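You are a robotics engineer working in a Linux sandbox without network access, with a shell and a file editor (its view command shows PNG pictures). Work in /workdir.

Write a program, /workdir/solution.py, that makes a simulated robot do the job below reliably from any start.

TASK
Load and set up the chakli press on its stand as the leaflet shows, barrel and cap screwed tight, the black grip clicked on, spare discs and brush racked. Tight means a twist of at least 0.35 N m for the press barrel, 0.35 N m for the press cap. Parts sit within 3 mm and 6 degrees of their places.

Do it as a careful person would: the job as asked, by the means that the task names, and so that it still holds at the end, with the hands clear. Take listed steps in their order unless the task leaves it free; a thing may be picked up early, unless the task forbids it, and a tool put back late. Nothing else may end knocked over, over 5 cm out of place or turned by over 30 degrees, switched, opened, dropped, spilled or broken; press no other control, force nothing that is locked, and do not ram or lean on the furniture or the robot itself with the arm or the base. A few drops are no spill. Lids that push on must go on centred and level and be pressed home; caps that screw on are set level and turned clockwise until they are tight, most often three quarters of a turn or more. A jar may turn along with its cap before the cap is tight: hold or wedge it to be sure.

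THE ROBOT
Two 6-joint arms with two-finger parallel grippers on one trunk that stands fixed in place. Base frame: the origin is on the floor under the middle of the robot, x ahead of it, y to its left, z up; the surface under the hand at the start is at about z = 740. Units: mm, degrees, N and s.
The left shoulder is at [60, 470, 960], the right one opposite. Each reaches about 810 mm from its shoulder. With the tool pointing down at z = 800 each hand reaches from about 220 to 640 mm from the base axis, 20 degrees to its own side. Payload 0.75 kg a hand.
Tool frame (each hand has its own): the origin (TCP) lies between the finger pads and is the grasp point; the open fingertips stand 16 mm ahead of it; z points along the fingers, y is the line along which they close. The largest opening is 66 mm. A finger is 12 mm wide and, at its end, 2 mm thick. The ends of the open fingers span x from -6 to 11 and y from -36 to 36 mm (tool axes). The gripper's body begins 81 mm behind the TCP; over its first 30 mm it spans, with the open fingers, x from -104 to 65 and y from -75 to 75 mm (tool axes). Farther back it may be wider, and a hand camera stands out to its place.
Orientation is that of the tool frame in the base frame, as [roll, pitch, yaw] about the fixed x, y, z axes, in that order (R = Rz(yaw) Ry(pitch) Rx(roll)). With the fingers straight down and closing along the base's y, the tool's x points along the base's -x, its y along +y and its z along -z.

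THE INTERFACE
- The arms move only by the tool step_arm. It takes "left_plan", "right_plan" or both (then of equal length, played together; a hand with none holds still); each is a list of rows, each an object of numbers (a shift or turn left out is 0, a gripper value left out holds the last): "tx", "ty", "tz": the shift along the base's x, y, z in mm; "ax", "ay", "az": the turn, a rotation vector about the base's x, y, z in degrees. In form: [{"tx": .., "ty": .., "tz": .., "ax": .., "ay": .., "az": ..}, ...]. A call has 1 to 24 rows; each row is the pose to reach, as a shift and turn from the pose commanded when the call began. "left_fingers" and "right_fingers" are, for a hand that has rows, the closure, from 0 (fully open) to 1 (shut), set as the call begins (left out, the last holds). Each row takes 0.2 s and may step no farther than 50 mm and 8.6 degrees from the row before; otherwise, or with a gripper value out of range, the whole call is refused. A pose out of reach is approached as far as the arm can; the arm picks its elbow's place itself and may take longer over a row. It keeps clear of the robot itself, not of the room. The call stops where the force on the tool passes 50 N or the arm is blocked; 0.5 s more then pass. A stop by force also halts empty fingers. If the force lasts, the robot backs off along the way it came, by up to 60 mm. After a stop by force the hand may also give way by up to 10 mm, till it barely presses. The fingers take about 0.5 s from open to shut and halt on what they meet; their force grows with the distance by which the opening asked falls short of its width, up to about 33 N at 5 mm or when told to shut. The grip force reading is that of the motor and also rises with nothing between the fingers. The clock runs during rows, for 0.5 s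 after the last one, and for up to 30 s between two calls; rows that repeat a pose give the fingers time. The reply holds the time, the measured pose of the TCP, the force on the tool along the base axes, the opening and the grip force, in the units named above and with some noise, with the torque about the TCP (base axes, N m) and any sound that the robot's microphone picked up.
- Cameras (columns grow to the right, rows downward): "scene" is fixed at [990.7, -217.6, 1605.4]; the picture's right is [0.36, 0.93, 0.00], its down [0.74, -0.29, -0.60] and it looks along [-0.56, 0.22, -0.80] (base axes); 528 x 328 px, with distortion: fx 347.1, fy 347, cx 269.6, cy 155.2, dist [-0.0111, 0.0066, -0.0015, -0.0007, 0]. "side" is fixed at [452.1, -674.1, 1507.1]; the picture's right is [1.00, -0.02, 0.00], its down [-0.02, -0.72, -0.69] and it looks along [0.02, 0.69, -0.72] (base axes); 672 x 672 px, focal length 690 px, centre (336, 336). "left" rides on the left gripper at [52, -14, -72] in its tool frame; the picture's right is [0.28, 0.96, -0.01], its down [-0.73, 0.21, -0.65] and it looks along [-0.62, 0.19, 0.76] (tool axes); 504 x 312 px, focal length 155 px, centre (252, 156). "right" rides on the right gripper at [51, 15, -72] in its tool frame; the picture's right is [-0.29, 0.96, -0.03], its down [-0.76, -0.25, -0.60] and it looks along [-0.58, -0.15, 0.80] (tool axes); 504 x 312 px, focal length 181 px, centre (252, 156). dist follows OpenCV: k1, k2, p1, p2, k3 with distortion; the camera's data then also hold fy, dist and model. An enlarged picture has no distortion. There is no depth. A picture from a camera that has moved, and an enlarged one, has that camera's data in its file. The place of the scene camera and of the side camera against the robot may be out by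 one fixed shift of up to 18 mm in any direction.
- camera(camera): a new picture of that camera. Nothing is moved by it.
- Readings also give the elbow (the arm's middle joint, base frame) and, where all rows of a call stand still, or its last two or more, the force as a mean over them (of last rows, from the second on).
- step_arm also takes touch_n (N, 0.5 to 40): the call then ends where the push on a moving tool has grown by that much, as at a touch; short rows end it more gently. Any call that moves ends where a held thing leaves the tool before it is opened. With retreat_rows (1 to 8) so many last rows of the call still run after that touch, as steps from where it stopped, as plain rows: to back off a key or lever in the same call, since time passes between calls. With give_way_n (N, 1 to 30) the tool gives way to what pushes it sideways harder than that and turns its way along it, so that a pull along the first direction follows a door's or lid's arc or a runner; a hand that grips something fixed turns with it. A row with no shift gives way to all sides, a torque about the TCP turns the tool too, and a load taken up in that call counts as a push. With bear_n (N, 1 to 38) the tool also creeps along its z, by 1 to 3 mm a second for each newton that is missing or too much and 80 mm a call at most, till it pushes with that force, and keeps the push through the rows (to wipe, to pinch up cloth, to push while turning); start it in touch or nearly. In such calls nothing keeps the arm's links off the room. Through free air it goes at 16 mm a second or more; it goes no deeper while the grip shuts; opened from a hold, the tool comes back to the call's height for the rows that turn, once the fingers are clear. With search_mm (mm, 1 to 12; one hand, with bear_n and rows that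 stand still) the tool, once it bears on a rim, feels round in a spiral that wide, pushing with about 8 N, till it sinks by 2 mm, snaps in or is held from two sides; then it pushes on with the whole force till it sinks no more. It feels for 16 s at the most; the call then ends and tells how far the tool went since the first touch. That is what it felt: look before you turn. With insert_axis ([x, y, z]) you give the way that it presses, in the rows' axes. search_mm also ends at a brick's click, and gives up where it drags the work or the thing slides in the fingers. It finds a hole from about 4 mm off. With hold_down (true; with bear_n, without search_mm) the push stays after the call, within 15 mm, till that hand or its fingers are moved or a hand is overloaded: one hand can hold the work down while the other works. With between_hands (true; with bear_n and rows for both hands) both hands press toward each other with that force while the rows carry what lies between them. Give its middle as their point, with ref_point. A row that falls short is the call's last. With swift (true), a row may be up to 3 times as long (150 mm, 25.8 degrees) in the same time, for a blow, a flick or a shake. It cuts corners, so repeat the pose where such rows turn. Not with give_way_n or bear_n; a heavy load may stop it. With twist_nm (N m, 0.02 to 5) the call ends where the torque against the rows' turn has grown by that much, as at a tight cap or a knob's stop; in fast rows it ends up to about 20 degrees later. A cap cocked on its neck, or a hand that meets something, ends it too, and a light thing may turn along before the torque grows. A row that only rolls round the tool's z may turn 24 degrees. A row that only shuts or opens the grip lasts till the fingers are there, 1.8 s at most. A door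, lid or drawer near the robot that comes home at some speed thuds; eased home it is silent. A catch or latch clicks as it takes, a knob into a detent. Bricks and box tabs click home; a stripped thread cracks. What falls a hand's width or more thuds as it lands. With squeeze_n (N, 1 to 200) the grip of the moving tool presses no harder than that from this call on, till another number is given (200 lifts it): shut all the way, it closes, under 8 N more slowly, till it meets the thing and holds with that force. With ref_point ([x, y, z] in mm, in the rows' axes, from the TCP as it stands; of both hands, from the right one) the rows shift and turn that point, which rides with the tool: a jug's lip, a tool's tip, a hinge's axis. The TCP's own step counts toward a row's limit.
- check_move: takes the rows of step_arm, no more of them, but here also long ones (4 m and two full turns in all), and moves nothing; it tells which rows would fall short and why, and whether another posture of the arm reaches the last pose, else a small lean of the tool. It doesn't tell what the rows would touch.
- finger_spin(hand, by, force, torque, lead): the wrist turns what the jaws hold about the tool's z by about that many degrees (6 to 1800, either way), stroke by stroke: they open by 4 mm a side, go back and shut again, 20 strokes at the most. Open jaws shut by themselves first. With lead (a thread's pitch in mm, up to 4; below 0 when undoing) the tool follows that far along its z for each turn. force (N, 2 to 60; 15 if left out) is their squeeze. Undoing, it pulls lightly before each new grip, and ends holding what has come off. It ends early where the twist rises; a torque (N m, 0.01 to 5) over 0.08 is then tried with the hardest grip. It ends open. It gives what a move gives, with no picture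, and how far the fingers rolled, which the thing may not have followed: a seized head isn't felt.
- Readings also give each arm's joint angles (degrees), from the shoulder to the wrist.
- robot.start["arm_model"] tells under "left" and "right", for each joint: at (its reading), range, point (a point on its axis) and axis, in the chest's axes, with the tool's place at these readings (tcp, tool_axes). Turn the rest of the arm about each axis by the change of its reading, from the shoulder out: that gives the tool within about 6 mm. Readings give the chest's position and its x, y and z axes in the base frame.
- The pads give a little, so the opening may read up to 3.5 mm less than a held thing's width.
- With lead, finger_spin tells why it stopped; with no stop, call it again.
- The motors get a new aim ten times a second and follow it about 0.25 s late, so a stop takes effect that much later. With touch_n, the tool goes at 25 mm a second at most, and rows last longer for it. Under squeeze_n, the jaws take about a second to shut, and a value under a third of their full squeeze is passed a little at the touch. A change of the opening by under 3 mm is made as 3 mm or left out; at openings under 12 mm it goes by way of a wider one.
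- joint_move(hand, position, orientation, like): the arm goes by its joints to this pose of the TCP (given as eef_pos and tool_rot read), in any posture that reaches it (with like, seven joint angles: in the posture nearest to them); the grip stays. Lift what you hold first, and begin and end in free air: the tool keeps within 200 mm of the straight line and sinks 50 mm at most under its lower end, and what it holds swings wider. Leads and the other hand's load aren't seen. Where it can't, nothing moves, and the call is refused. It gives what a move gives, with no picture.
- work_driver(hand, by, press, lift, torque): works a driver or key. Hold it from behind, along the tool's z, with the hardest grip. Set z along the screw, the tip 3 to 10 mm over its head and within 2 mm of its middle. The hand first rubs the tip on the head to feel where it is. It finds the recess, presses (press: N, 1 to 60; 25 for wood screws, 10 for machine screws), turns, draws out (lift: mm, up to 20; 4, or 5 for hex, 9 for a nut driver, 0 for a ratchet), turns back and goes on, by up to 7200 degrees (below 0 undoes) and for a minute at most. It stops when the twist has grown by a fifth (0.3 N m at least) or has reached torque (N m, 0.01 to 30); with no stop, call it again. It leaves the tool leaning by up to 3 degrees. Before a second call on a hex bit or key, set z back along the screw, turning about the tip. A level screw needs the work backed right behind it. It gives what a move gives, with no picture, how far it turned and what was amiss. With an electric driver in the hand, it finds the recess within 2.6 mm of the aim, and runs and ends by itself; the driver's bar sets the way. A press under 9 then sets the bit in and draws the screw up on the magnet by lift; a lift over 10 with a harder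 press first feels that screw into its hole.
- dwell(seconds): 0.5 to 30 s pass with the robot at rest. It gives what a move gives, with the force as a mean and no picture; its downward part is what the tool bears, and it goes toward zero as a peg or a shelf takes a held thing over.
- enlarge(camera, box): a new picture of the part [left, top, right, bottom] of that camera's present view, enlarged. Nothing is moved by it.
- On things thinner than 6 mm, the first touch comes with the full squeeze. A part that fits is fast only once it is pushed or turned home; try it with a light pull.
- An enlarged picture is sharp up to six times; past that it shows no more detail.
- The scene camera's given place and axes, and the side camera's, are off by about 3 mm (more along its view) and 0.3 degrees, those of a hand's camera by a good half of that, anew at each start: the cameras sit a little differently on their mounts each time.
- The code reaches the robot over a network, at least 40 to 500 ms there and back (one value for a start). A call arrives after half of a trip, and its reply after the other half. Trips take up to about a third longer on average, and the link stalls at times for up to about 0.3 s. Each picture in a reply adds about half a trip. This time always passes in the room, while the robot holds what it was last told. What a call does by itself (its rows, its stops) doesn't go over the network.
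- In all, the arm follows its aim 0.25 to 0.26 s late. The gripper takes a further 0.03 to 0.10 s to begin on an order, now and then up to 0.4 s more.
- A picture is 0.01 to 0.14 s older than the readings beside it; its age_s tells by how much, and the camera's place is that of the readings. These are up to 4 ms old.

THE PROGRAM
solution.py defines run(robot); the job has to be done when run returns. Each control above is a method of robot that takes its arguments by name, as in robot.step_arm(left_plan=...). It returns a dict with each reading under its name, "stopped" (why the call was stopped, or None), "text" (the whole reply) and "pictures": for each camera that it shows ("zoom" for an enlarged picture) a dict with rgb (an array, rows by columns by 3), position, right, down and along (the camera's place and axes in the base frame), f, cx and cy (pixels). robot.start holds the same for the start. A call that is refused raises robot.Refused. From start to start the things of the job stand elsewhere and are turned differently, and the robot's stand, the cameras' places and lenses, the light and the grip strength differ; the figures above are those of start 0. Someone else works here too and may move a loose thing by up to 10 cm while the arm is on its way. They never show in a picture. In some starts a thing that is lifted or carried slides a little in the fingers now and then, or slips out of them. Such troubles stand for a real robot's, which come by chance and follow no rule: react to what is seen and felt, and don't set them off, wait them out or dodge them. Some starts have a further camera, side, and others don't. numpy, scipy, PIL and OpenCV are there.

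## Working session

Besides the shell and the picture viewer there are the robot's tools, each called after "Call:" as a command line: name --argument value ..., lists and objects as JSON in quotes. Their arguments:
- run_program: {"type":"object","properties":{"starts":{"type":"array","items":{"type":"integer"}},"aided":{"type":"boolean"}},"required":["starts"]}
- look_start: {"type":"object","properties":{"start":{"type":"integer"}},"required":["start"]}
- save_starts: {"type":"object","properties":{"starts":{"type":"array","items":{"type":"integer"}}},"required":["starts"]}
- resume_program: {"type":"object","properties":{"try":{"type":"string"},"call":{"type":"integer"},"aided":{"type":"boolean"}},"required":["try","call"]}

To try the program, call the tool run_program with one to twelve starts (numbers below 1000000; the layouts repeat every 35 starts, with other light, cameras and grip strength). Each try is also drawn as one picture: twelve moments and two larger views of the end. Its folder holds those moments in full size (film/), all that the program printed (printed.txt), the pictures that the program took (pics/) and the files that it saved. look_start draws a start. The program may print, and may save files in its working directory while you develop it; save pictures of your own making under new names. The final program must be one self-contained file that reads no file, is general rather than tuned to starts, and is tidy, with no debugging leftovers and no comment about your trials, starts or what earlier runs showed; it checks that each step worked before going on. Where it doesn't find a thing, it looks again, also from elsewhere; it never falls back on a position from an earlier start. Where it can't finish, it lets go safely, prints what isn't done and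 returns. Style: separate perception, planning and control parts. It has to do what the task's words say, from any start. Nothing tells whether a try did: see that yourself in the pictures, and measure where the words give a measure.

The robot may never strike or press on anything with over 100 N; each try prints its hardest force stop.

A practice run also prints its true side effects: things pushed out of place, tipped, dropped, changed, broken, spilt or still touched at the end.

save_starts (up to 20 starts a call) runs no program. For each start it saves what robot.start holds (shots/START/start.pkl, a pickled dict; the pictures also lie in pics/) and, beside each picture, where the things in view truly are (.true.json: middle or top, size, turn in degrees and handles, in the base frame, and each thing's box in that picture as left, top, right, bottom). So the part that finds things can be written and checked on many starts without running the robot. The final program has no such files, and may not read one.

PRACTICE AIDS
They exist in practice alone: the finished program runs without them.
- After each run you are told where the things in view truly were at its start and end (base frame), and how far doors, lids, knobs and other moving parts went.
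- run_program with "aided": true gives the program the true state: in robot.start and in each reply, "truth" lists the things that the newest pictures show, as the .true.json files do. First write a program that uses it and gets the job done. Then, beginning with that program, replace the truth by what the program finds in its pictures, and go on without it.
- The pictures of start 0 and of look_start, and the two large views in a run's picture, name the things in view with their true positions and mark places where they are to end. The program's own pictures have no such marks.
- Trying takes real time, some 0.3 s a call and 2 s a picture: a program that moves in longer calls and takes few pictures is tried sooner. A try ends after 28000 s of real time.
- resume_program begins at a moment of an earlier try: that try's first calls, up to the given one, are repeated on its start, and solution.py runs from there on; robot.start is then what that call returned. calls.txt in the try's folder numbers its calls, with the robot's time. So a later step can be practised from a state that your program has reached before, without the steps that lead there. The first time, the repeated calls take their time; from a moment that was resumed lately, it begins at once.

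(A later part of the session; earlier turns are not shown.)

```bash
cd /workdir && cat src/a_head.py src/b_models.py
```

```text
"""Load and set up a chakli press on its stand with a two-armed robot.

Parts of this file: geometry, part models, perception, planning, control, and the job itself.
Units are mm, degrees, N and s. A pose is a 4 x 4 matrix.
"""
import copy
import functools
import itertools
from dataclasses import dataclass, field

import cv2
import numpy as np
from scipy.optimize import least_squares
from scipy.spatial import ConvexHull


# ============================================================================ geometry

X, Y, Z = np.eye(3)


def unit(v):
    v = np.asarray(v, float)
    return v / (np.linalg.norm(v, axis=-1, keepdims=True) + 1e-12)


def length(v):
    return float(np.linalg.norm(v))


def wrap(angle, period=360.0):
    return (angle + period / 2) % period - period / 2


def heading(v):
    return float(np.degrees(np.arctan2(v[1], v[0])))


def angle_between(a, b):
    return float(np.degrees(np.arccos(np.clip(unit(a) @ unit(b), -1, 1))))


def shift(v):
    pose = np.eye(4)
    pose[:3, 3] = v
    return pose


def turn(rotvec, about=None):
    """The pose that turns by a rotation vector, about the origin or a given point."""
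    pose = np.eye(4)
    pose[:3, :3] = cv2.Rodrigues(np.radians(np.asarray(rotvec, float)))[0]
    if about is not None:
        pose[:3, 3] = about - pose[:3, :3] @ about
    return pose


def rotvec_of(pose):
    m = pose[:3, :3]
    sine = np.array([m[2, 1] - m[1, 2], m[0, 2] - m[2, 0], m[1, 0] - m[0, 1]]) / 2
    cosine = (np.trace(m) - 1) / 2
    if cosine < -0.99:
        return np.degrees(cv2.Rodrigues(np.ascontiguousarray(m))[0].ravel())
    return unit(sine) * np.degrees(np.arctan2(length(sine), cosine))


def swing(a, b):
    """The rotation vector of the shortest turn from direction a to direction b."""
    return unit(np.cross(a, b)) * angle_between(a, b)


def motion(six):
    """The pose for three shifts and a rotation vector."""
    pose = turn(six[3:6])
    pose[:3, 3] = six[:3]
    return pose


def nudged(pose, six):
    """A pose shifted, and turned about its own origin, along the outer axes."""
    return shift(six[:3]) @ turn(six[3:6], pose[:3, 3]) @ pose


def difference(to, start):
    """The six numbers by which `nudged` takes one pose to another."""
    return np.r_[to[:3, 3] - start[:3, 3], rotvec_of(to[:3, :3] @ start[:3, :3].T)]


def inverse(pose):
    return np.linalg.inv(pose)


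def carry(pose, points):
    return np.asarray(points, float) @ pose[:3, :3].T + pose[:3, 3]


def carry_all(poses, points):
    """The points under each of many poses."""
    return points @ poses[..., :3, :3].swapaxes(-1, -2) + poses[..., None, :3, 3]


def frame(origin, y_axis, z_axis):
    """The pose with the given z axis, and its y axis as near as can be to the given one."""
    z = unit(z_axis)
    x = unit(np.cross(y_axis, z))
    pose = shift(origin)
    pose[:3, :3] = np.c_[x, np.cross(z, x), z]
    return pose


def polygon(radius, z, corners=24, phase=0.0, centre=(0, 0)):
    a = np.radians(phase) + np.arange(corners) * 2 * np.pi / corners
    return np.c_[centre[0] + radius * np.cos(a), centre[1] + radius * np.sin(a), np.full(corners, float(z))]


def rectangle(x0, x1, y0, y1, z):
    return np.array([[x0, y0, z], [x1, y0, z], [x1, y1, z], [x0, y1, z]], float)


class Hull:
    """A convex solid, as the planes that bound it."""

    def __init__(self, *points):
        self.corners = np.vstack(points)
        planes = ConvexHull(self.corners).equations
        planes = planes[np.unique(planes.round(3) + 0.0, axis=0, return_index=True)[1]].astype(np.float32)
        self.normals, self.offsets = planes[:, :3], planes[:, 3:]

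    def scaled(self, scale):
        return Hull(self.corners * scale)

    def distance(self, points):
        """How far points are outside, at the least; below zero inside."""
        return (self.normals @ points.T.astype(np.float32) + self.offsets).max(axis=0)

    def crossing(self, points, rays, grow):
        """How far along each ray it enters and leaves the solid."""
        height = self.normals @ points.T + (self.offsets - np.float32(grow))
        slope = self.normals @ rays.T + np.float32(1e-9)
        at = -height / slope
        return np.where(slope < 0, at, 0).max(axis=0), np.where(slope > 0, at, 1e9).min(axis=0)


class Shape:
    """A part's model: its sharp edges, its round walls and the solids that hide what is behind them."""

    def __init__(self, spacing=2.5):
        self.spacing = spacing
        self.creases = np.zeros((0, 9))     # point, tangent, direction of the darker side (or zero)
        self.walls = np.zeros((0, 6))       # axis x, axis y, z, radius, slope, 1 if dark
        self.solids = []                    # (hull, hole or None)

    def line(self, a, b, dark=(0, 0, 0)):
        a, b = np.asarray(a, float), np.asarray(b, float)
        n = max(1, round(length(b - a) / self.spacing))
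        points = a + (np.arange(n)[:, None] + 0.5) / n * (b - a)
        self.creases = np.r_[self.creases, np.c_[points, np.tile(np.r_[unit(b - a), dark], (n, 1))]]
        return self

    def loop(self, corners, dark=False):
        for a, b in zip(corners, np.roll(corners, -1, axis=0)):
            self.line(a, b, np.cross(Z, unit(b - a)) * dark)
        return self

    def circle(self, radius, z, centre=(0, 0), dark=False):
        out = polygon(1, 0, max(14, round(2 * np.pi * radius / self.spacing)))
        self.creases = np.r_[self.creases, np.c_[out * radius + [*centre, z], np.cross(Z, out), -out * dark]]
        return self

    def prism(self, base, height, hole=None):
        top = base + Z * height
        self.loop(base).loop(top)
        for a, b in zip(base, top):
            self.line(a, b)
        self.solids.append((Hull(base, top), hole))
        return self

    def lathe(self, profile, bore=0.0, centre=(0, 0), dark=False):
        """A convex turned piece from (radius, z) pairs, with a bore right through it."""
        for radius, z in profile:
            self.circle(radius, z, centre)
        for (r0, z0), (r1, z1) in zip(profile, profile[1:]):
            n = round((z1 - z0) / self.spacing * 1.3)
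            for t in (np.arange(n) + 0.5) / max(n, 1):
                wall = [*centre, z0 + t * (z1 - z0), r0 + t * (r1 - r0), (r1 - r0) / (z1 - z0), dark]
                self.walls = np.r_[self.walls, [wall]]
        hole = drilling(bore, profile[0][1] - 1, profile[-1][1] + 1, centre) if bore else None
        self.solids.append((Hull(*[polygon(r, z, centre=centre) for r, z in profile]), hole))
        return self

    def scaled(self, scale):
        shape = Shape(self.spacing)
        shape.creases = self.creases * np.repeat([scale, 1], [3, 6])
        shape.walls = self.walls * np.repeat([scale, 1], [4, 2])
        shape.solids = [(hull.scaled(scale), hole and hole.scaled(scale)) for hull, hole in self.solids]
        return shape

    def thinned(self, count):
        """The same shape with about this many edge samples."""
        shape = copy.copy(self)
        stride = max(1.0, (len(self.creases) + 2 * len(self.walls)) / count)
        shape.creases, shape.walls = (rows[np.arange(0, len(rows) - 0.01, stride).astype(int)]
                                      for rows in (self.creases, self.walls))
        return shape

    @property
    def corners(self):
        return np.vstack([hull.corners for hull, _ in self.solids])

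    def hides(self, points, eye, grow=-0.12):
        """Which points lie behind this shape, seen from the eye."""
        rays = unit(eye - points).astype(np.float32)
        far = np.linalg.norm(eye - points, axis=1)
        points = points.astype(np.float32)
        hidden = np.zeros(len(points), bool)
        for hull, hole in self.solids:
            enter, leave = hull.crossing(points, rays, grow)
            hit = np.flatnonzero((leave > enter) & (enter < far))
            if hole is not None and len(hit):
                hole_enter, hole_leave = hole.crossing(points[hit], rays[hit], -grow)
                hit = hit[(hole_enter > enter[hit] + 1e-3) | (hole_leave < leave[hit] - 1e-3)]
            hidden[hit] = True
        return hidden

    def outline(self, eye):
        """The edges that show from the eye: rows of point, tangent and darker side."""
        rows = [self.creases]
        if len(self.walls):
            x, y, z, radius, slope, dark = self.walls.T
            away = np.hypot(eye[0] - x, eye[1] - y) + 1e-9
            cosine = (radius + slope * (eye[2] - z)) / away
            for side in (1, -1):
                a = np.arctan2(eye[1] - y, eye[0] - x) + side * np.arccos(np.clip(cosine, -1, 1))
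                c, s = np.cos(a), np.sin(a)
                wall = np.stack([x + radius * c, y + radius * s, z, slope * c, slope * s, 1 + 0 * a,
                                 -c * dark, -s * dark, 0 * a], axis=1)
                rows.append(wall[np.abs(cosine) < 0.98])
        rows = np.vstack(rows)
        return rows[~self.hides(rows[:, :3], eye)]

    def distance(self, points):
        """How far points are from the shape, its holes filled."""
        return np.min([hull.distance(points) for hull, _ in self.solids], axis=0)


def drilling(radius, z0, z1, centre=(0, 0)):
    return Hull(polygon(radius * 1.009, z0, centre=centre), polygon(radius * 1.009, z1 + 4, centre=centre))


# ============================================================================ models of the things

# Sizes are those of a press of scale 1; the scale of the press at hand is measured.
STAND_HALF = np.array([100.0, 75.0])
STAND_HEIGHT = 26.0                     # the stand's own frame has its origin in the middle of its top
POCKET = np.array([0.0, -30.0, -7.0])   # middle of the six-sided pocket's floor
POCKET_APOTHEM = 29.6
SOCKET = np.array([80.0, -52.0, 0.0])
SOCKET_HEIGHT = 19.7
SLOTS = [np.array([28.0 * (i - 2.5), 46.0, 0.0]) for i in range(6)]
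BOARD_HEIGHT = 12.0
ROD_WIDTH, CAP_HEIGHT, GRIP_HEIGHT = 9.9, 28.0, 27.0
TIP = 16.0                              # how far the fingertips stand ahead of the TCP
WIDEST = 66.0


def hexagon(apothem, z, centre=(0, 0)):
    return polygon(apothem / np.cos(np.pi / 6), z, 6, 30, centre)


def stand_shape():
    (x, y), middle = STAND_HALF, POCKET[:2]
    floor, rim, above = (hexagon(POCKET_APOTHEM, z, middle) for z in (POCKET[2], 0, 5))
    shape = Shape(4).prism(rectangle(-x, x, -y, y, -23.3), 23.3, Hull(floor, above)).loop(rim, dark=True).loop(floor)
    for x, y, _ in SLOTS:
        shape.loop(rectangle(x - 1.75, x + 1.75, y - 22, y + 22, 0), dark=True)
    return shape.lathe([(9.5, 0), (9.5, SOCKET_HEIGHT)], 5.5, SOCKET[:2]).circle(6.8, SOCKET_HEIGHT, SOCKET[:2])


def disc_shape():
    return Shape(2).lathe([(22.5, 0), (22.5, 2.4)])


def star_shape():
    return disc_shape().loop(np.stack([polygon(7.9, 2.4, 6), polygon(3.3, 2.4, 6, 30)], axis=1).reshape(-1, 3))


def ring_shape():
    shape = Shape().prism(hexagon(29, 0), 17.8, drilling(24.1, -1, 18))
    shape.solids.append((Hull(polygon(28, 0), polygon(28, 5.6)), drilling(18.8, -1, 18)))
    return shape.circle(24.1, 17.8).circle(24.1, 5.6).circle(18.8, 5.6).circle(18.8, 0)


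def barrel_shape():
    shape = Shape().circle(21.8, 0).circle(21.8, 88)
    for radius, z0, z1 in ((23.75, 0, 66), (28, 66, 70), (23.75, 70, 88)):
        shape.lathe([(radius, z0), (radius, z1)], 21.8)
    return shape


def dough_shape():
    return Shape().lathe([(15, 0), (18, 3), (18, 55.2), (15, 58.2)])


def plunger_shape():
    shape = Shape().lathe([(19.4, 0), (19.85, 10.8)]).lathe([(4.95, 10.8), (4.95, 74.2)])
    return shape.lathe([(3.45, 74.2), (3.45, 85.1), (2, 88.1)])


def wing_shape():
    shape = Shape().lathe([(30, 0.7), (30, 5.3)], 24.8).circle(24.8, 0.7).circle(24.8, 5.3)
    for side in (1, -1):
        low, high = (rectangle(side * 28.8, side * 61.3, -8.3, 8.3, z) for z in (0.7, 5.3))
        for corners in (low, high):
            for a, b in zip(corners, corners[1:]):
                shape.line(a, b)
        shape.solids.append((Hull(low, high), None))
    return shape


def cap_shape():
    shape = Shape().lathe([(28, 0), (28, 15.5), (27, 19.8), (9.95, 20.8)], 6.2)
    return shape.lathe([(9.95, 20.8), (9.95, 28)], 6.2).circle(6.2, 28).circle(5.6, 16.7)


def grip_shape():
    shape = Shape().lathe([(16, 0), (19, 3.5), (20.9, 16.1), (18.96, 23.4)])
    shape.solids.append((Hull(polygon(18.5, 23.4), polygon(5, GRIP_HEIGHT)), None))
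    return shape


def brush_shape():
    return Shape().lathe([(4.9, 0), (4.9, 60.3)]).lathe([(5.7, 60.3), (7, 62.7), (7, 80), (4.8, 85)])


@functools.lru_cache(maxsize=32)
def fingers_shape(gap):
    """Both fingers in the tool's frame: the edges that stand out against the room, and what they hide."""
    shape = Shape(1.5)
    for side in (1, -1):
        def at(*points):
            return (np.array(points, float) + [0, gap / 2, 0]) * [1, side, 1]
        front, outer, back, heel, knee, inside = at((9.05, -0.27, TIP), (9.05, 0.95, TIP), (-0.55, -0.27, TIP),
                                                    (-23.7, 5.9, -50), (19.4, 23, -35), (2, 10, -30))
        for a, b in ((outer, (outer + 2 * knee) / 3), (front, back), (back, heel)):
            shape.line(a, b, unit(inside - a))
        bulge = [(17.4 + 11.3 * c, y, -49.3 + 11.3 * s) for c, s, _ in polygon(1, 0, 12) for y in (5, 25)]
        carriage = [(x, y, z) for x in (-24, 23) for y in (5, 28) for z in (-53, -95)]
        wedge = [front, outer, back, heel, knee, *at((19.4, 4, -35), (-23.7, 24, -50))]
        shape.solids += [(Hull(wedge), None), (Hull(at(*bulge, (-10, 5, -58))), None), (Hull(at(*carriage)), None)]
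    return shape


@dataclass
class Hold:
    """A way to take a part: a spot between the pads, the line along which they close, and the way that they point."""
    spot: np.ndarray
    across: np.ndarray
    toward: np.ndarray
    width: float
    depth: float    # how far the fingertips reach past the spot
    cost: float
    inside: bool    # whether the fingers spread inside a hollow

    def tool(self, scale):
        """The tool's pose in the part's frame."""
        return frame(self.spot * scale, self.across, self.toward) @ shift([-4, 0, self.depth - TIP])


def holds(spot, width, depth, leans, acrosses=(Y,), toward=-Z, cost=0.0, inside=False):
    """Holds at one spot, leaning either way about the line along which the fingers close."""
    return [Hold(np.array(spot, float), across, carry(turn(across * lean), toward), width, depth,
                 cost + (lean / 50) ** 2, inside)
            for across in acrosses for lean in sorted({*leans, *(-a for a in leans)})]


def level(*headings):
    return [turn(Z * a)[:3, 0] for a in headings]


@dataclass(eq=False)
class Kind:
    name: str
    shape: Shape
    period: float       # the least turn about its axis that leaves it the same; 0 if it is round
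    reversible: bool
    rests: list         # how it may lie: (tilt of its axis, height of what it lies on)
    holds: list
    soft: bool = False
    holder: tuple = (0, 0)      # radius and height of the room taken by what it is first found on


SLIGHT, WIDE, STEEP = (0, 8, 16, 24, 32, 40), range(0, 91, 10), range(50, 91, 10)
BY_FACES = [hold for cant in (0, 5, -5) for hold in
            holds((13, 0, 1.2), 2.4, 8, [0], [Z], carry(turn(Y * cant), -X), cost=abs(cant) / 2)]
BY_RIM = holds((0, 0, 1.2), 45, 2.5, SLIGHT) + holds((0, 0, 1.2), 45, 0.5, WIDE, cost=2)
BY_WALL = [hold for out in level(45, 90, 135) for hold in holds(out * 27.4 + Z * 3, 5.2, 5, SLIGHT, [out, -out], cost=2)]

STAND = Kind("stand", stand_shape(), 360, False, [],
             holds([*POCKET[:2], 0], 56, 4.5, SLIGHT, level(*range(30, 360, 60)), inside=True))
DISC = Kind("spare disc", disc_shape(), 0, True, [(90, 0), (0, 0)],
            BY_FACES + holds((0, 0, 1.2), 45, 0.5, WIDE, cost=8), holder=(36, 9))
RING = Kind("ring", ring_shape(), 60, False, [(0, 0)], holds((0, 0, 14), 58, 4, SLIGHT, [X]))
STAR = Kind("star disc", star_shape(), 0, True, [(0, 9), (0, 0)], BY_RIM, holder=(14, 6))
BARREL = Kind("barrel", barrel_shape(), 0, False, [(86, 0), (0, 0)],
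              holds((0, 0, 81), 47.5, 7, SLIGHT[:4]) + holds((0, 0, 34), 47.5, 10, STEEP))
DOUGH = Kind("dough", dough_shape(), 0, True, [(0, 0), (90, 0)], holds((0, 0, 48), 36, 6, WIDE), soft=True)
PLUNGER = Kind("plunger", plunger_shape(), 0, False, [(0, 0), (102, 0)],
               holds((0, 0, 62), ROD_WIDTH, 9, SLIGHT) + holds((0, 0, 42), ROD_WIDTH, 5, STEEP))
WING = Kind("wing grip", wing_shape(), 180, True, [(0, 8), (0, 0)],
            holds((38, 0, 3), 16.6, 3, SLIGHT, [Y, -Y]) + BY_WALL, holder=(62, 3))
CAP = Kind("cap", cap_shape(), 0, False, [(0, 0)], holds((0, 0, 10), 56, 6, SLIGHT))
GRIP = Kind("black grip", grip_shape(), 0, False, [(0, 0)], holds((0, 0, 16), 42, 8, SLIGHT))
BRUSH = Kind("brush", brush_shape(), 0, False, [(0, 0), (88, 0)],
             holds((0, 0, 72), 14, 8, SLIGHT) + holds((0, 0, 42), 9.8, 3, STEEP), holder=(32, 21))


@dataclass
class Tightening:
    """How a thread is done up: the hold, the twist (N m), the push (N) that keeps the stand from turning along."""
    hold: Hold
    twist: float
    push: float
    beats: int      # how long the twist is kept up, since a thread that meets its seat goes on yielding


BY_NECK, BY_SKIRT = holds((0, 0, 71), 47.5, 0, [0])[0], holds((0, 0, 4.5), 56, 0, [0])[0]
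BARREL_HOME, BARREL_AGAIN = Tightening(BY_NECK, 0.9, 14, 28), Tightening(BY_NECK, 0.85, 14, 8)
CAP_HOME = Tightening(BY_SKIRT, 0.65, 7, 5)     # less than the barrel's twist, which would turn with the wing grip
LEAD = 2.0
```

```bash
cd /workdir && cat src/c_edges.py src/d_kinematics.py src/e_calibration.py
```

```text
# ============================================================================ perception: edges

class View:
    """A picture with its pinhole camera and its edge map."""

    def __init__(self, picture):
        self.rgb = np.ascontiguousarray(picture["rgb"], np.uint8)
        self.f = float(picture["f"])
        self.centre = np.array([picture["cx"], picture["cy"]], float) - 0.5
        self.size = np.array(self.rgb.shape[1::-1])
        self.pose = frame(picture["position"], picture["down"], picture["along"])
        self.blockers = []      # (shape, pose in the camera's frame, margin) of what stands in the way
        self.joints = self.gap = None   # the readings of the arm that took it
        self.maps = {}

    def project(self, points):
        """Pixels of points given in the camera's frame."""
        return self.centre + self.f * points[..., :2] / np.maximum(points[..., 2:], 1.0)

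    def contains(self, pixels, margin=2):
        return ((pixels > margin) & (pixels < self.size - 1 - margin)).all(axis=-1)

    def edges(self):
        return edge_map(self.rgb)

    def blocked(self):
        """The pixels that the hand and what it holds cover."""
        mask = np.zeros(self.rgb.shape[:2], np.uint8)
        for shape, pose, _ in self.blockers:
            for hull, _ in shape.solids:
                pixels = self.project(carry(pose, hull.corners)).clip(-3e4, 3e4).astype(np.int32)
                cv2.fillConvexPoly(mask, cv2.convexHull(pixels), 1)
        return cv2.dilate(mask, np.ones((13, 13), np.uint8)) > 0

    def clear(self, points, blockers=()):
        """Which points (camera frame) nothing hides."""
        seen = np.ones(len(points), bool)
        for shape, pose, margin in [*self.blockers, *blockers]:
            if seen.any():
                back = inverse(pose)
                seen[seen] = ~shape.hides(carry(back, points[seen]), back[:3, 3], margin)
        return seen


def edge_map(rgb, blur=0.8):
    """Per pixel: the colour gradient squared as a complex number, and the brightness gradient."""
    colour = cv2.GaussianBlur(cv2.cvtColor(rgb.astype(np.float32), cv2.COLOR_RGB2YCrCb), (0, 0), blur)
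    gain = 18 / (cv2.GaussianBlur(colour[..., 0], (0, 0), 3) + 45)
    weights = np.float32([1, 1.6, 1.6])
    gx = cv2.Sobel(colour, -1, 1, 0) * weights * gain[..., None]
    gy = cv2.Sobel(colour, -1, 0, 1) * weights * gain[..., None]
    total = np.ones((1, 3), np.float32)
    return cv2.merge([cv2.transform(gx * gx - gy * gy, total), cv2.transform(2 * gx * gy, total),
                      gx[..., 0], gy[..., 0]])


def edge_belief(power):
    """From 0 for grain to 1 for a plain edge."""
    power = np.maximum(power, 0)
    return power / (power + 9.0)


class Contour:
    """A shape's visible edges in one view, for a pose in the camera's frame."""

    def __init__(self, view, shape, pose, blockers=()):
        self.view = view
        rows = shape.outline(inverse(pose)[:3, 3])
        self.total = len(rows)
        points = carry(pose, rows[:, :3])
        pixels = view.project(points)
        along = view.project(points + 0.1 * rows[:, 3:6] @ pose[:3, :3].T) - pixels
        keep = view.contains(pixels) & (points[:, 2] > 15)
        keep &= np.linalg.norm(along, axis=1) * points[:, 2] > 0.025 * view.f
        keep[keep] = view.clear(points[keep], blockers)
        self.points, self.pixels, self.along = rows[keep, :3], pixels[keep], unit(along[keep])
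        self.normals = self.along[:, ::-1] * [1, -1]
        darker = view.project(points[keep] + 0.1 * rows[keep, 6:] @ pose[:3, :3].T) - self.pixels
        self.dark = np.sign((darker * self.normals).sum(axis=1)) * rows[keep, 6:].any(axis=1)
        self.px_per_mm = view.f / np.median(points[keep, 2]) if keep.any() else 1.0

    def __len__(self):
        return len(self.points)

    def power(self, spots):
        """The edge power across each sample at its own row of pixel spots."""
        e = cv2.remap(self.view.edges, spots.astype(np.float32), None, cv2.INTER_LINEAR)
        nx, ny = self.normals.T[..., None].astype(np.float32)
        power = e[..., 0] * (nx * nx - ny * ny) + e[..., 1] * (2 * nx * ny)
        power = np.maximum(2 * power - np.hypot(e[..., 0], e[..., 1]), 0)
        return power * ((e[..., 2] * nx + e[..., 3] * ny) * self.dark[:, None] <= 0)

    def profile(self, reach):
        steps = np.arange(-reach, reach + 1)
        spots = self.pixels[:, None] + steps[:, None] * self.normals[:, None]
        return np.mean([np.sqrt(self.power(spots + side * self.along[:, None])) for side in (-1.5, 0, 1.5)], axis=0)

    def candidates(self, reach, count=4):
        """The strongest edges across each sample: their offsets in pixels and their beliefs."""
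        strength = self.profile(reach + 1)
        before, at, after = strength[:, :-2], strength[:, 1:-1], strength[:, 2:]
        halo = cv2.dilate(strength, np.ones((1, 7), np.uint8))[:, 1:-1] * 0.3
        peaks = np.where((at > before) & (at >= after) & (at > halo), at, 0)
        best = np.argsort(-peaks, axis=1)[:, :count]
        fine = np.clip(0.5 * (after - before) / np.maximum(2 * at - before - after, 1e-6), -0.5, 0.5)
        return best - reach + np.take_along_axis(fine, best, 1), edge_belief(np.take_along_axis(peaks, best, 1) ** 2)

    def support(self, tolerance=0.3):
        """For each sample, how well the picture bears it out, from 0 to 1."""
        if not len(self):
            return np.zeros(0)
        sigma = max(0.9, tolerance * self.px_per_mm)
        offsets, beliefs = self.candidates(int(2 * sigma + 1), 2)
        return (beliefs * np.exp(-0.5 * (offsets / sigma) ** 2)).max(axis=1)


@dataclass
class Sight:
    """A shape in a view; `place` gives its pose in the camera's frame for the unknowns of a fit."""
    view: View
    shape: Shape
    place: object
    blockers: list = field(default_factory=list)

    def contour(self, unknowns):
        return Contour(self.view, self.shape, self.place(unknowns), self.blockers)


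@dataclass
class Fit:
    unknowns: np.ndarray
    covariance: np.ndarray
    scores: np.ndarray      # per sight
    counts: np.ndarray

    @property
    def score(self):
        return float(self.scores @ self.counts / (self.counts.sum() + 4))


def fit_edges(sights, sigmas, reaches, start=None):
    """Find the unknowns (zero-mean, with these spreads) that lay the shapes' edges on the pictures' edges.

    `reaches` tells, round by round, how many mm to either side of an edge are searched.
    """
    sigmas = np.asarray(sigmas, float)
    x = np.zeros(len(sigmas)) if start is None else np.array(start, float)
    free = np.flatnonzero(sigmas > 0)
    prior = np.diag(sigmas[free] ** -2.0)
    information = prior
    for reach in reaches:
        rows = [row for row in (edge_equations(s, x, free, sigmas, reach) for s in sights) if row]
        if not rows:
            break
        slopes, offsets, beliefs, wide, narrow = (np.concatenate(column) for column in zip(*rows))
        step = np.zeros(len(free))
        for blend in (0, 0.15, 0.3, 0.45, 0.6, 0.75, 0.9, 1, 1):
            sigma = wide ** (1 - blend) * narrow ** blend
            miss = offsets - (slopes @ step)[:, None]
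            weights = beliefs * np.exp(-0.5 * (miss / sigma[:, None]) ** 2)
            weights /= (weights.sum(axis=1, keepdims=True) + 0.25) * (2 * sigma[:, None]) ** 2
            information = prior + slopes.T @ (slopes * weights.sum(axis=1)[:, None])
            step = np.linalg.solve(information, slopes.T @ (weights * offsets).sum(axis=1) - prior @ x[free])
        x[free] += step
    covariance = np.zeros((len(x), len(x)))
    covariance[np.ix_(free, free)] = np.linalg.inv(information)
    supports = [sight.contour(x).support() for sight in sights]
    return Fit(x, covariance, np.array([s.mean() if len(s) else 0.0 for s in supports]),
               np.array([len(s) for s in supports]))


def edge_equations(sight, x, free, sigmas, reach):
    """How each edge sample moves with the unknowns, and where the picture offers edges for it."""
    contour = sight.contour(x)
    if len(contour) < 6:
        return None
    slopes = np.zeros((len(contour), len(free)))
    for column, i in enumerate(free):
        probe = x.copy()
        probe[i] += 0.01 * sigmas[i]
        moved = sight.view.project(carry(sight.place(probe), contour.points)) - contour.pixels
        slopes[:, column] = (moved * contour.normals).sum(axis=1) / (0.01 * sigmas[i])
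    pixels = int(np.clip(reach * contour.px_per_mm, 3, 60))
    offsets, beliefs = contour.candidates(pixels)
    narrow = max(0.6, 0.15 * contour.px_per_mm, pixels / 12)
    return slopes, offsets, beliefs, np.full(len(contour), max(pixels / 2, narrow)), np.full(len(contour), narrow)


ORIENTATIONS = 12


def orientation_bin(normals):
    return np.round(np.arctan2(normals[..., 1], normals[..., 0]) * ORIENTATIONS / np.pi).astype(int) % ORIENTATIONS


def orientation_maps(view, cell):
    """For each edge direction, the belief in such an edge near each cell of pixels; -1 where nothing is seen."""
    if cell not in view.maps:
        real, imaginary = (cv2.GaussianBlur(view.edges[..., i], (0, 0), 0.8) for i in (0, 1))
        size = np.hypot(real, imaginary) + 1e-6
        belief = edge_belief(size) * np.minimum(1, 2 * size / cv2.dilate(size, np.ones((5, 5), np.uint8)))
        real, imaginary = real / size, imaginary / size
        thin = np.s_[cell // 2::cell, cell // 2::cell]
        maps = []
        for a in np.arange(ORIENTATIONS, dtype=np.float32) * np.float32(2 * np.pi / ORIENTATIONS):
            match = belief * np.maximum(3 * (real * np.cos(a) + imaginary * np.sin(a)) - 2, 0)
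            maps.append(cv2.GaussianBlur(cv2.dilate(match, np.ones((cell + 1,) * 2, np.uint8))[thin], (0, 0), 0.6))
        maps = np.where(view.blocked()[thin], np.float32(-1), maps)
        view.maps[cell] = np.pad(maps, ((0, 0), (1, 1), (1, 1)), constant_values=-1)
    return view.maps[cell]


def slide(view, shape, pose, shifts, step):
    """Slide a shape by each shift: which share of its edges the picture bears out, and which share it shows."""
    middle = shifts.mean(axis=0)
    seen_as = inverse(view.pose) @ shift(middle) @ pose
    rows = shape.outline(inverse(seen_as)[:3, 3])
    points = carry(seen_as, rows[:, :3])
    along = view.project(points + 0.1 * rows[:, 3:6] @ seen_as[:3, :3].T) - view.project(points)
    cell = int(np.clip(round(step * view.f / max(seen_as[2, 3], 30)), 2, 16))
    maps = orientation_maps(view, cell)
    moves = ((shifts - middle) @ view.pose[:3, :3]).astype(np.float32)
    x, y, z = points.T.astype(np.float32)[:, :, None] + moves.T[:, None]
    zoom = np.float32(view.f / cell) / np.maximum(z, 1)
    index = orientation_bin(along[:, ::-1] * [1, -1])[:, None].astype(np.int32)
    for coordinate, centre, size in ((y, view.centre[1], maps.shape[1]), (x, view.centre[0], maps.shape[2])):
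        at = coordinate * zoom + np.float32((centre + 0.5) / cell + 1)
        index = index * size + at.clip(0, size - 1).astype(np.int32)
    beliefs = maps.take(index)
    return np.maximum(beliefs, 0).mean(axis=0), (beliefs >= 0).mean(axis=0)


def likely_shifts(view, shape, pose, reach, count, plane=None):
    """The shifts across the view (or in a plane), up to `reach` mm, at which a shape best matches the picture."""
    steps = np.linspace(-reach, reach, 29)
    shifts = np.stack(np.meshgrid(steps, steps), axis=-1) @ (view.pose[:3, :2] if plane is None else plane).T
    borne, shown = slide(view, shape.thinned(200), pose, shifts.reshape(-1, 3), reach / 14)
    return [shifts[row, column] for _, row, column in summits((borne / (shown + 0.1)).reshape(29, 29), 2, count)]


def vote(views, shape, pose, shifts, step, tile=120):
    """For a grid of shifts, `step` mm apart, how well the views together bear a shape out."""
    borne, shown = np.zeros((2, *shifts.shape[:2]))
    middle = carry(pose, shape.corners.mean(axis=0))
    size = np.ptp(shape.corners, axis=0).max() / 3
    rows, columns = np.indices(shifts.shape[:2]) // int(tile / step)
    tiles = rows * 100 + columns
    for view in views:
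        centres = carry(inverse(view.pose), shifts + middle)
        near = view.contains(view.project(centres), -size * view.f / np.maximum(centres[..., 2:], 50))
        near &= centres[..., 2] > 50
        for number in np.unique(tiles[near]):
            chosen = near & (tiles == number)
            more_borne, more_shown = slide(view, shape, pose, shifts[chosen], step)
            borne[chosen] += more_borne
            shown[chosen] += more_shown
    return borne / (shown + 0.4)


def summits(scores, apart, count):
    """The highest local maxima of a map, as (score, row, column)."""
    scores = np.ascontiguousarray(scores, np.float32)
    rows, columns = np.nonzero(scores >= cv2.dilate(scores, np.ones((2 * apart + 1,) * 2, np.uint8)))
    order = np.argsort(-scores[rows, columns])[:count]
    return [(float(scores[rows[i], columns[i]]), rows[i], columns[i]) for i in order]


# ============================================================================ model of an arm

JOINTS = [0, 1, 3, 4, 5, 6]     # of the seven readings, the third is no joint


def spin(axis, angles):
    """Rotation matrices about y (axis 1) or z (axis 2) for an array of angles."""
    a = np.radians(angles)
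    i, j = (axis + 1) % 3, (axis + 2) % 3
    matrices = np.zeros(np.shape(a) + (3, 3))
    matrices[..., axis, axis] = 1
    matrices[..., i, i] = matrices[..., j, j] = np.cos(a)
    matrices[..., j, i] = np.sin(a)
    matrices[..., i, j] = -np.sin(a)
    return matrices


class Chain:
    """An arm's kinematics: waist, shoulder, elbow and a spherical wrist. All methods take arrays of postures."""

    def __init__(self, model, tcp):
        points = np.array(model["point"], float)
        upper = points[3] - points[1]
        mirror = -np.sign(model["axis"][0][2])
        self.signs = np.array([mirror, 1, 1, mirror, 1, mirror])    # from the readings to the angles used here
        outward = spin(2, -mirror * model["at"][0])[:, 0]
        self.shoulder = np.array(tcp) - model["tcp"] + points[1]
        self.upper, self.fore = length(upper), length(points[5] - points[3])
        self.hand = length(model["tcp"] - points[5])
        self.crank = heading([upper[2], upper @ outward]) - model["at"][1]
        self.low, self.high = np.array(model["range"], float)[JOINTS].T

    def links(self, q):
        """The elbow, the wrist and the tool's pose."""
        q = np.moveaxis(np.asarray(q, float), -1, 0)
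        waist = spin(2, -q[0])
        forearm = waist @ spin(1, q[1] + q[2])
        elbow = self.shoulder + self.upper * (waist @ spin(1, q[1] + self.crank))[..., 2]
        wrist = elbow + self.fore * forearm[..., 2]
        pose = np.zeros(q.shape[1:] + (4, 4))
        pose[..., :3, :3] = forearm @ spin(2, -q[3]) @ spin(1, q[4]) @ spin(2, -q[5])
        pose[..., :3, 3] = wrist + self.hand * pose[..., :3, 2]
        pose[..., 3, 3] = 1
        return elbow, wrist, pose

    def pose(self, q):
        return self.links(q)[2]

    def reach(self, bend):
        """How far the wrist is from the shoulder with the elbow bent by this angle."""
        return np.sqrt(self.upper ** 2 + self.fore ** 2 + 2 * self.upper * self.fore * np.cos(np.radians(bend)))

    def within_reach(self, poses, bend=30):
        """The poses, drawn level toward the shoulder as far as the elbow needs to stay bent."""
        poses = np.array(poses, float)
        wrist = poses[..., :3, 3] - self.hand * poses[..., :3, 2] - self.shoulder
        allowed = np.sqrt(np.maximum(self.reach(bend) ** 2 - wrist[..., 2] ** 2, 1e4))
        excess = np.maximum(np.linalg.norm(wrist[..., :2], axis=-1) - allowed, 0)
        poses[..., :2, 3] -= unit(wrist[..., :2]) * excess[..., None]
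        return poses

    def solve(self, poses):
        """Joint angles for poses, elbow up and wrist bent forward; out of reach the elbow comes out straight."""
        x, y, z = np.moveaxis(poses[..., :3, 3] - self.hand * poses[..., :3, 2] - self.shoulder, -1, 0)
        a, b = self.upper, self.fore
        bend = np.arccos(np.clip((x * x + y * y + z * z - a * a - b * b) / (2 * a * b), -1, 1))
        rise = np.arctan2(np.hypot(x, y), z) - np.arctan2(b * np.sin(bend), a + b * np.cos(bend))
        waist, rise, bend = np.degrees([-np.arctan2(y, x), rise, bend])
        m = (spin(2, -waist) @ spin(1, rise + bend)).swapaxes(-1, -2) @ poses[..., :3, :3]
        wrist = np.degrees([-np.arctan2(m[..., 1, 2], m[..., 0, 2]), np.arccos(np.clip(m[..., 2, 2], -1, 1)),
                            -np.arctan2(m[..., 2, 1], -m[..., 2, 0])])
        return np.stack([waist, rise - self.crank, bend + self.crank, *wrist], axis=-1)

    def jacobian(self, q):
        """The TCP's shift (mm) and turn (degrees) for one degree of each joint."""
        here, *moved = self.pose(q + 0.01 * np.eye(7, 6, -1))
        return np.array([difference(pose, here) for pose in moved]).T / 0.01

    def torques(self, q, force, torque=(0, 0, 0)):
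        """The joint torques (N m) that make the tool exert this force and torque."""
        jacobian = self.jacobian(q)
        return np.degrees(jacobian[:3].T) @ force / 1000 + jacobian[3:].T @ torque

    def weight_torques(self, q):
        """Roughly the torque (N m) that the arm's own weight puts on each joint."""
        def energy(posture):
            elbow, wrist, pose = self.links(posture)
            return 9.81e-3 * (1.1 * elbow[..., 2] + 0.7 * wrist[..., 2] + 0.7 * pose[..., 2, :] @ [-10, 0, -100, 1])
        q = np.asarray(q, float)[..., None, :]
        return (energy(q) - energy(q + 0.01 * np.eye(6))) / np.radians(0.01)

    def strain(self, q):
        """How awkward postures are: near a joint's end, a straight elbow or a straight wrist. Endless if too near."""
        room = np.minimum(q - self.low, self.high - q).min(axis=-1)
        bend, wrist = q[..., 2] - self.crank, q[..., 4]
        fold = 112 - 14 * (np.abs(q[..., 5]) > 110) - wrist
        cost = (np.maximum(50 - bend, 0) / 18) ** 2 + (np.maximum(45 - wrist, 0) / 18) ** 2
        cost += (np.maximum(25 - room, 0) / 18) ** 2 + (q[..., 3] / 150) ** 2 + (q[..., 5] / 350) ** 2
        return np.where((room > 7) & (bend > 22) & (wrist > 19) & (fold > 0), cost, np.inf)


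# ============================================================================ perception: calibration

TABLE_ROUGHLY = 740.0
FREE = np.array([30.0, 30, 30, 6, 6, 6])


def grid(x0, x1, y0, y1, step):
    x, y = np.meshgrid(np.arange(x0, x1 + 1e-6, step), np.arange(y0, y1 + 1e-6, step), indexing="ij")
    return np.stack([x, y, 0 * x], axis=-1)


def fit_in_view(view, shape, pose, sigmas, reach, blockers=(), tries=4):
    """The best fit of a shape to one picture, within `reach` mm of a pose. Returns the pose and the fit."""
    back = inverse(view.pose)
    sight = Sight(view, shape, lambda x: back @ nudged(pose, x), [(s, back @ p, 0.8) for s, p in blockers])
    starts = [np.zeros(3)] + (likely_shifts(view, shape, pose, reach, tries) if reach > 3 else [])
    rounds = [r for r in (9, 5) if r < reach / 2] + [3, 1.5, 1]
    fits = [fit_edges([sight], sigmas, rounds, np.r_[start, 0, 0, 0] * (np.array(sigmas) > 0)) for start in starts]
    best = max(fits, key=lambda fit: fit.score * min(1, fit.counts[0] / (0.7 * fits[0].counts[0] + 1)))
    return nudged(pose, best.unknowns), best


def spot_stand(view):
    """Look for the stand in a picture whose camera is only roughly known. Returns its pose and the fit."""
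    shape = stand_shape()
    spots = grid(300, 680, -260, 260, 7) + Z * (TABLE_ROUGHLY + STAND_HEIGHT)
    guesses = []
    for scale in (0.95, 1.05):
        sparse = shape.scaled(scale).thinned(220)
        for yaw in range(0, 360, 6):
            scores = vote([view], sparse, turn(Z * yaw), spots, 7, tile=600)
            guesses += [(score, shift(spots[r, c]) @ turn(Z * yaw)) for score, r, c in summits(scores, 3, 1)]
    guesses.sort(key=lambda guess: -guess[0])
    return max((fit_in_view(view, shape, pose, FREE, 20, tries=0) for _, pose in guesses[:14]),
               key=lambda found: found[1].score * min(1, found[1].counts[0] / 300))


def fit_mount(views, mount):
    """From pictures of the fingers: by how much the camera sits otherwise than told, and how sure that is."""
    def place(x):
        return inverse(nudged(mount, x))
    sights = []
    for view in map(copy.copy, views):
        fingers, view.blockers = view.blockers[0][0], []
        sights.append(Sight(view, fingers, place))
    sigmas = np.repeat([1.7, 0.2], 3)
    starts = [(0, 0), (2, -1), (-2, -1), (0, 1.5), (0, -3)]
    return max((fit_edges(sights, sigmas, [4, 2.5, 1.5, 1], [x, y, 0, 0, 0, 0]) for x, y in starts),
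               key=lambda fit: fit.score)


def whitening(covariance, floor):
    return np.linalg.inv(np.linalg.cholesky(covariance + np.diag(floor) ** 2))


class Calibration:
    """Finds both arms' joint offsets and camera mounts, and the stand's pose and scale, from views of the stand."""

    def __init__(self, arms):
        self.arms = arms
        self.told_mounts = [arm.mount for arm in arms]
        self.mount_priors = [(np.zeros(6), np.diag(np.repeat([1 / 1.7, 1 / 0.2], 3)))] * len(arms)
        self.sightings = []     # (arm number, joint readings, the stand in the camera's frame, its whitening)
        self.unknowns = np.zeros(5 + 12 * len(arms))
        self.first_stand = self.stand = None
        self.scale = 1.0

    def add_fingers(self, arm, views):
        number = self.arms.index(arm)
        fit = fit_mount(views, self.told_mounts[number])
        say("fingers", arm.name, fit.score, fit.unknowns)  # DEV
        if fit.score > 0.6:
            self.mount_priors[number] = fit.unknowns, whitening(fit.covariance, [0.25, 0.2, 0.5, 0.1, 0.1, 0.1])
            arm.mount = nudged(self.told_mounts[number], fit.unknowns)
        return fit.score > 0.6

    def add_stand(self, arm, view):
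        """Use a picture of the stand, if it shows well in it."""
        if self.stand is None:
            pose, fit = spot_stand(view)
        else:
            pose, fit = fit_in_view(view, stand_shape().scaled(self.scale), self.stand, FREE, 40, tries=5)
        say("stand view", arm.name, fit.score, fit.counts, fit.unknowns)  # DEV
        if fit.score < 0.5 or fit.counts[0] < 200:
            return False
        if self.stand is None:
            self.first_stand = shift(pose[:3, 3]) @ turn(Z * heading(pose[:, 0]))
        seen = inverse(view.pose) @ pose
        seen[:3, 3] /= self.scale
        to_camera = np.kron(np.eye(2), view.pose[:3, :3].T)
        weights = whitening(to_camera @ fit.covariance @ to_camera.T * 2, np.repeat([0.25, 0.08], 3))
        self.sightings.append((self.arms.index(arm), view.joints, seen, weights))
        self.solve()
        return True

    def unpack(self, x):
        per_arm = x[5:].reshape(-1, 2, 6)
        mounts = [nudged(told, errors[1]) for told, errors in zip(self.told_mounts, per_arm)]
        return nudged(self.first_stand, np.r_[x[:3], 0, 0, x[3]]), 1 + x[4] / 100, per_arm, mounts

    def misses(self, x):
        stand, scale, per_arm, mounts = self.unpack(x)
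        misses = [[x[4] / 5, (stand[2, 3] - STAND_HEIGHT - TABLE_ROUGHLY) / 10]]
        for (offsets, mount_error), (mean, weights) in zip(per_arm, self.mount_priors):
            misses += [offsets / [1.5, 1, 1, 4, 2, 4], weights @ (mount_error - mean)]
        for number, joints, seen, weights in self.sightings:
            expected = inverse(self.arms[number].chain.pose(joints + per_arm[number, 0]) @ mounts[number]) @ stand
            expected[:3, 3] /= scale
            misses.append(weights @ difference(expected, seen))
        return np.concatenate(misses)

    def solve(self):
        self.unknowns = least_squares(self.misses, self.unknowns, loss="soft_l1", f_scale=2.5, ftol=1e-3).x
        self.stand, self.scale, per_arm, mounts = self.unpack(self.unknowns)
        for arm, errors, mount in zip(self.arms, per_arm, mounts):
            arm.offsets, arm.mount = errors[0], mount
```

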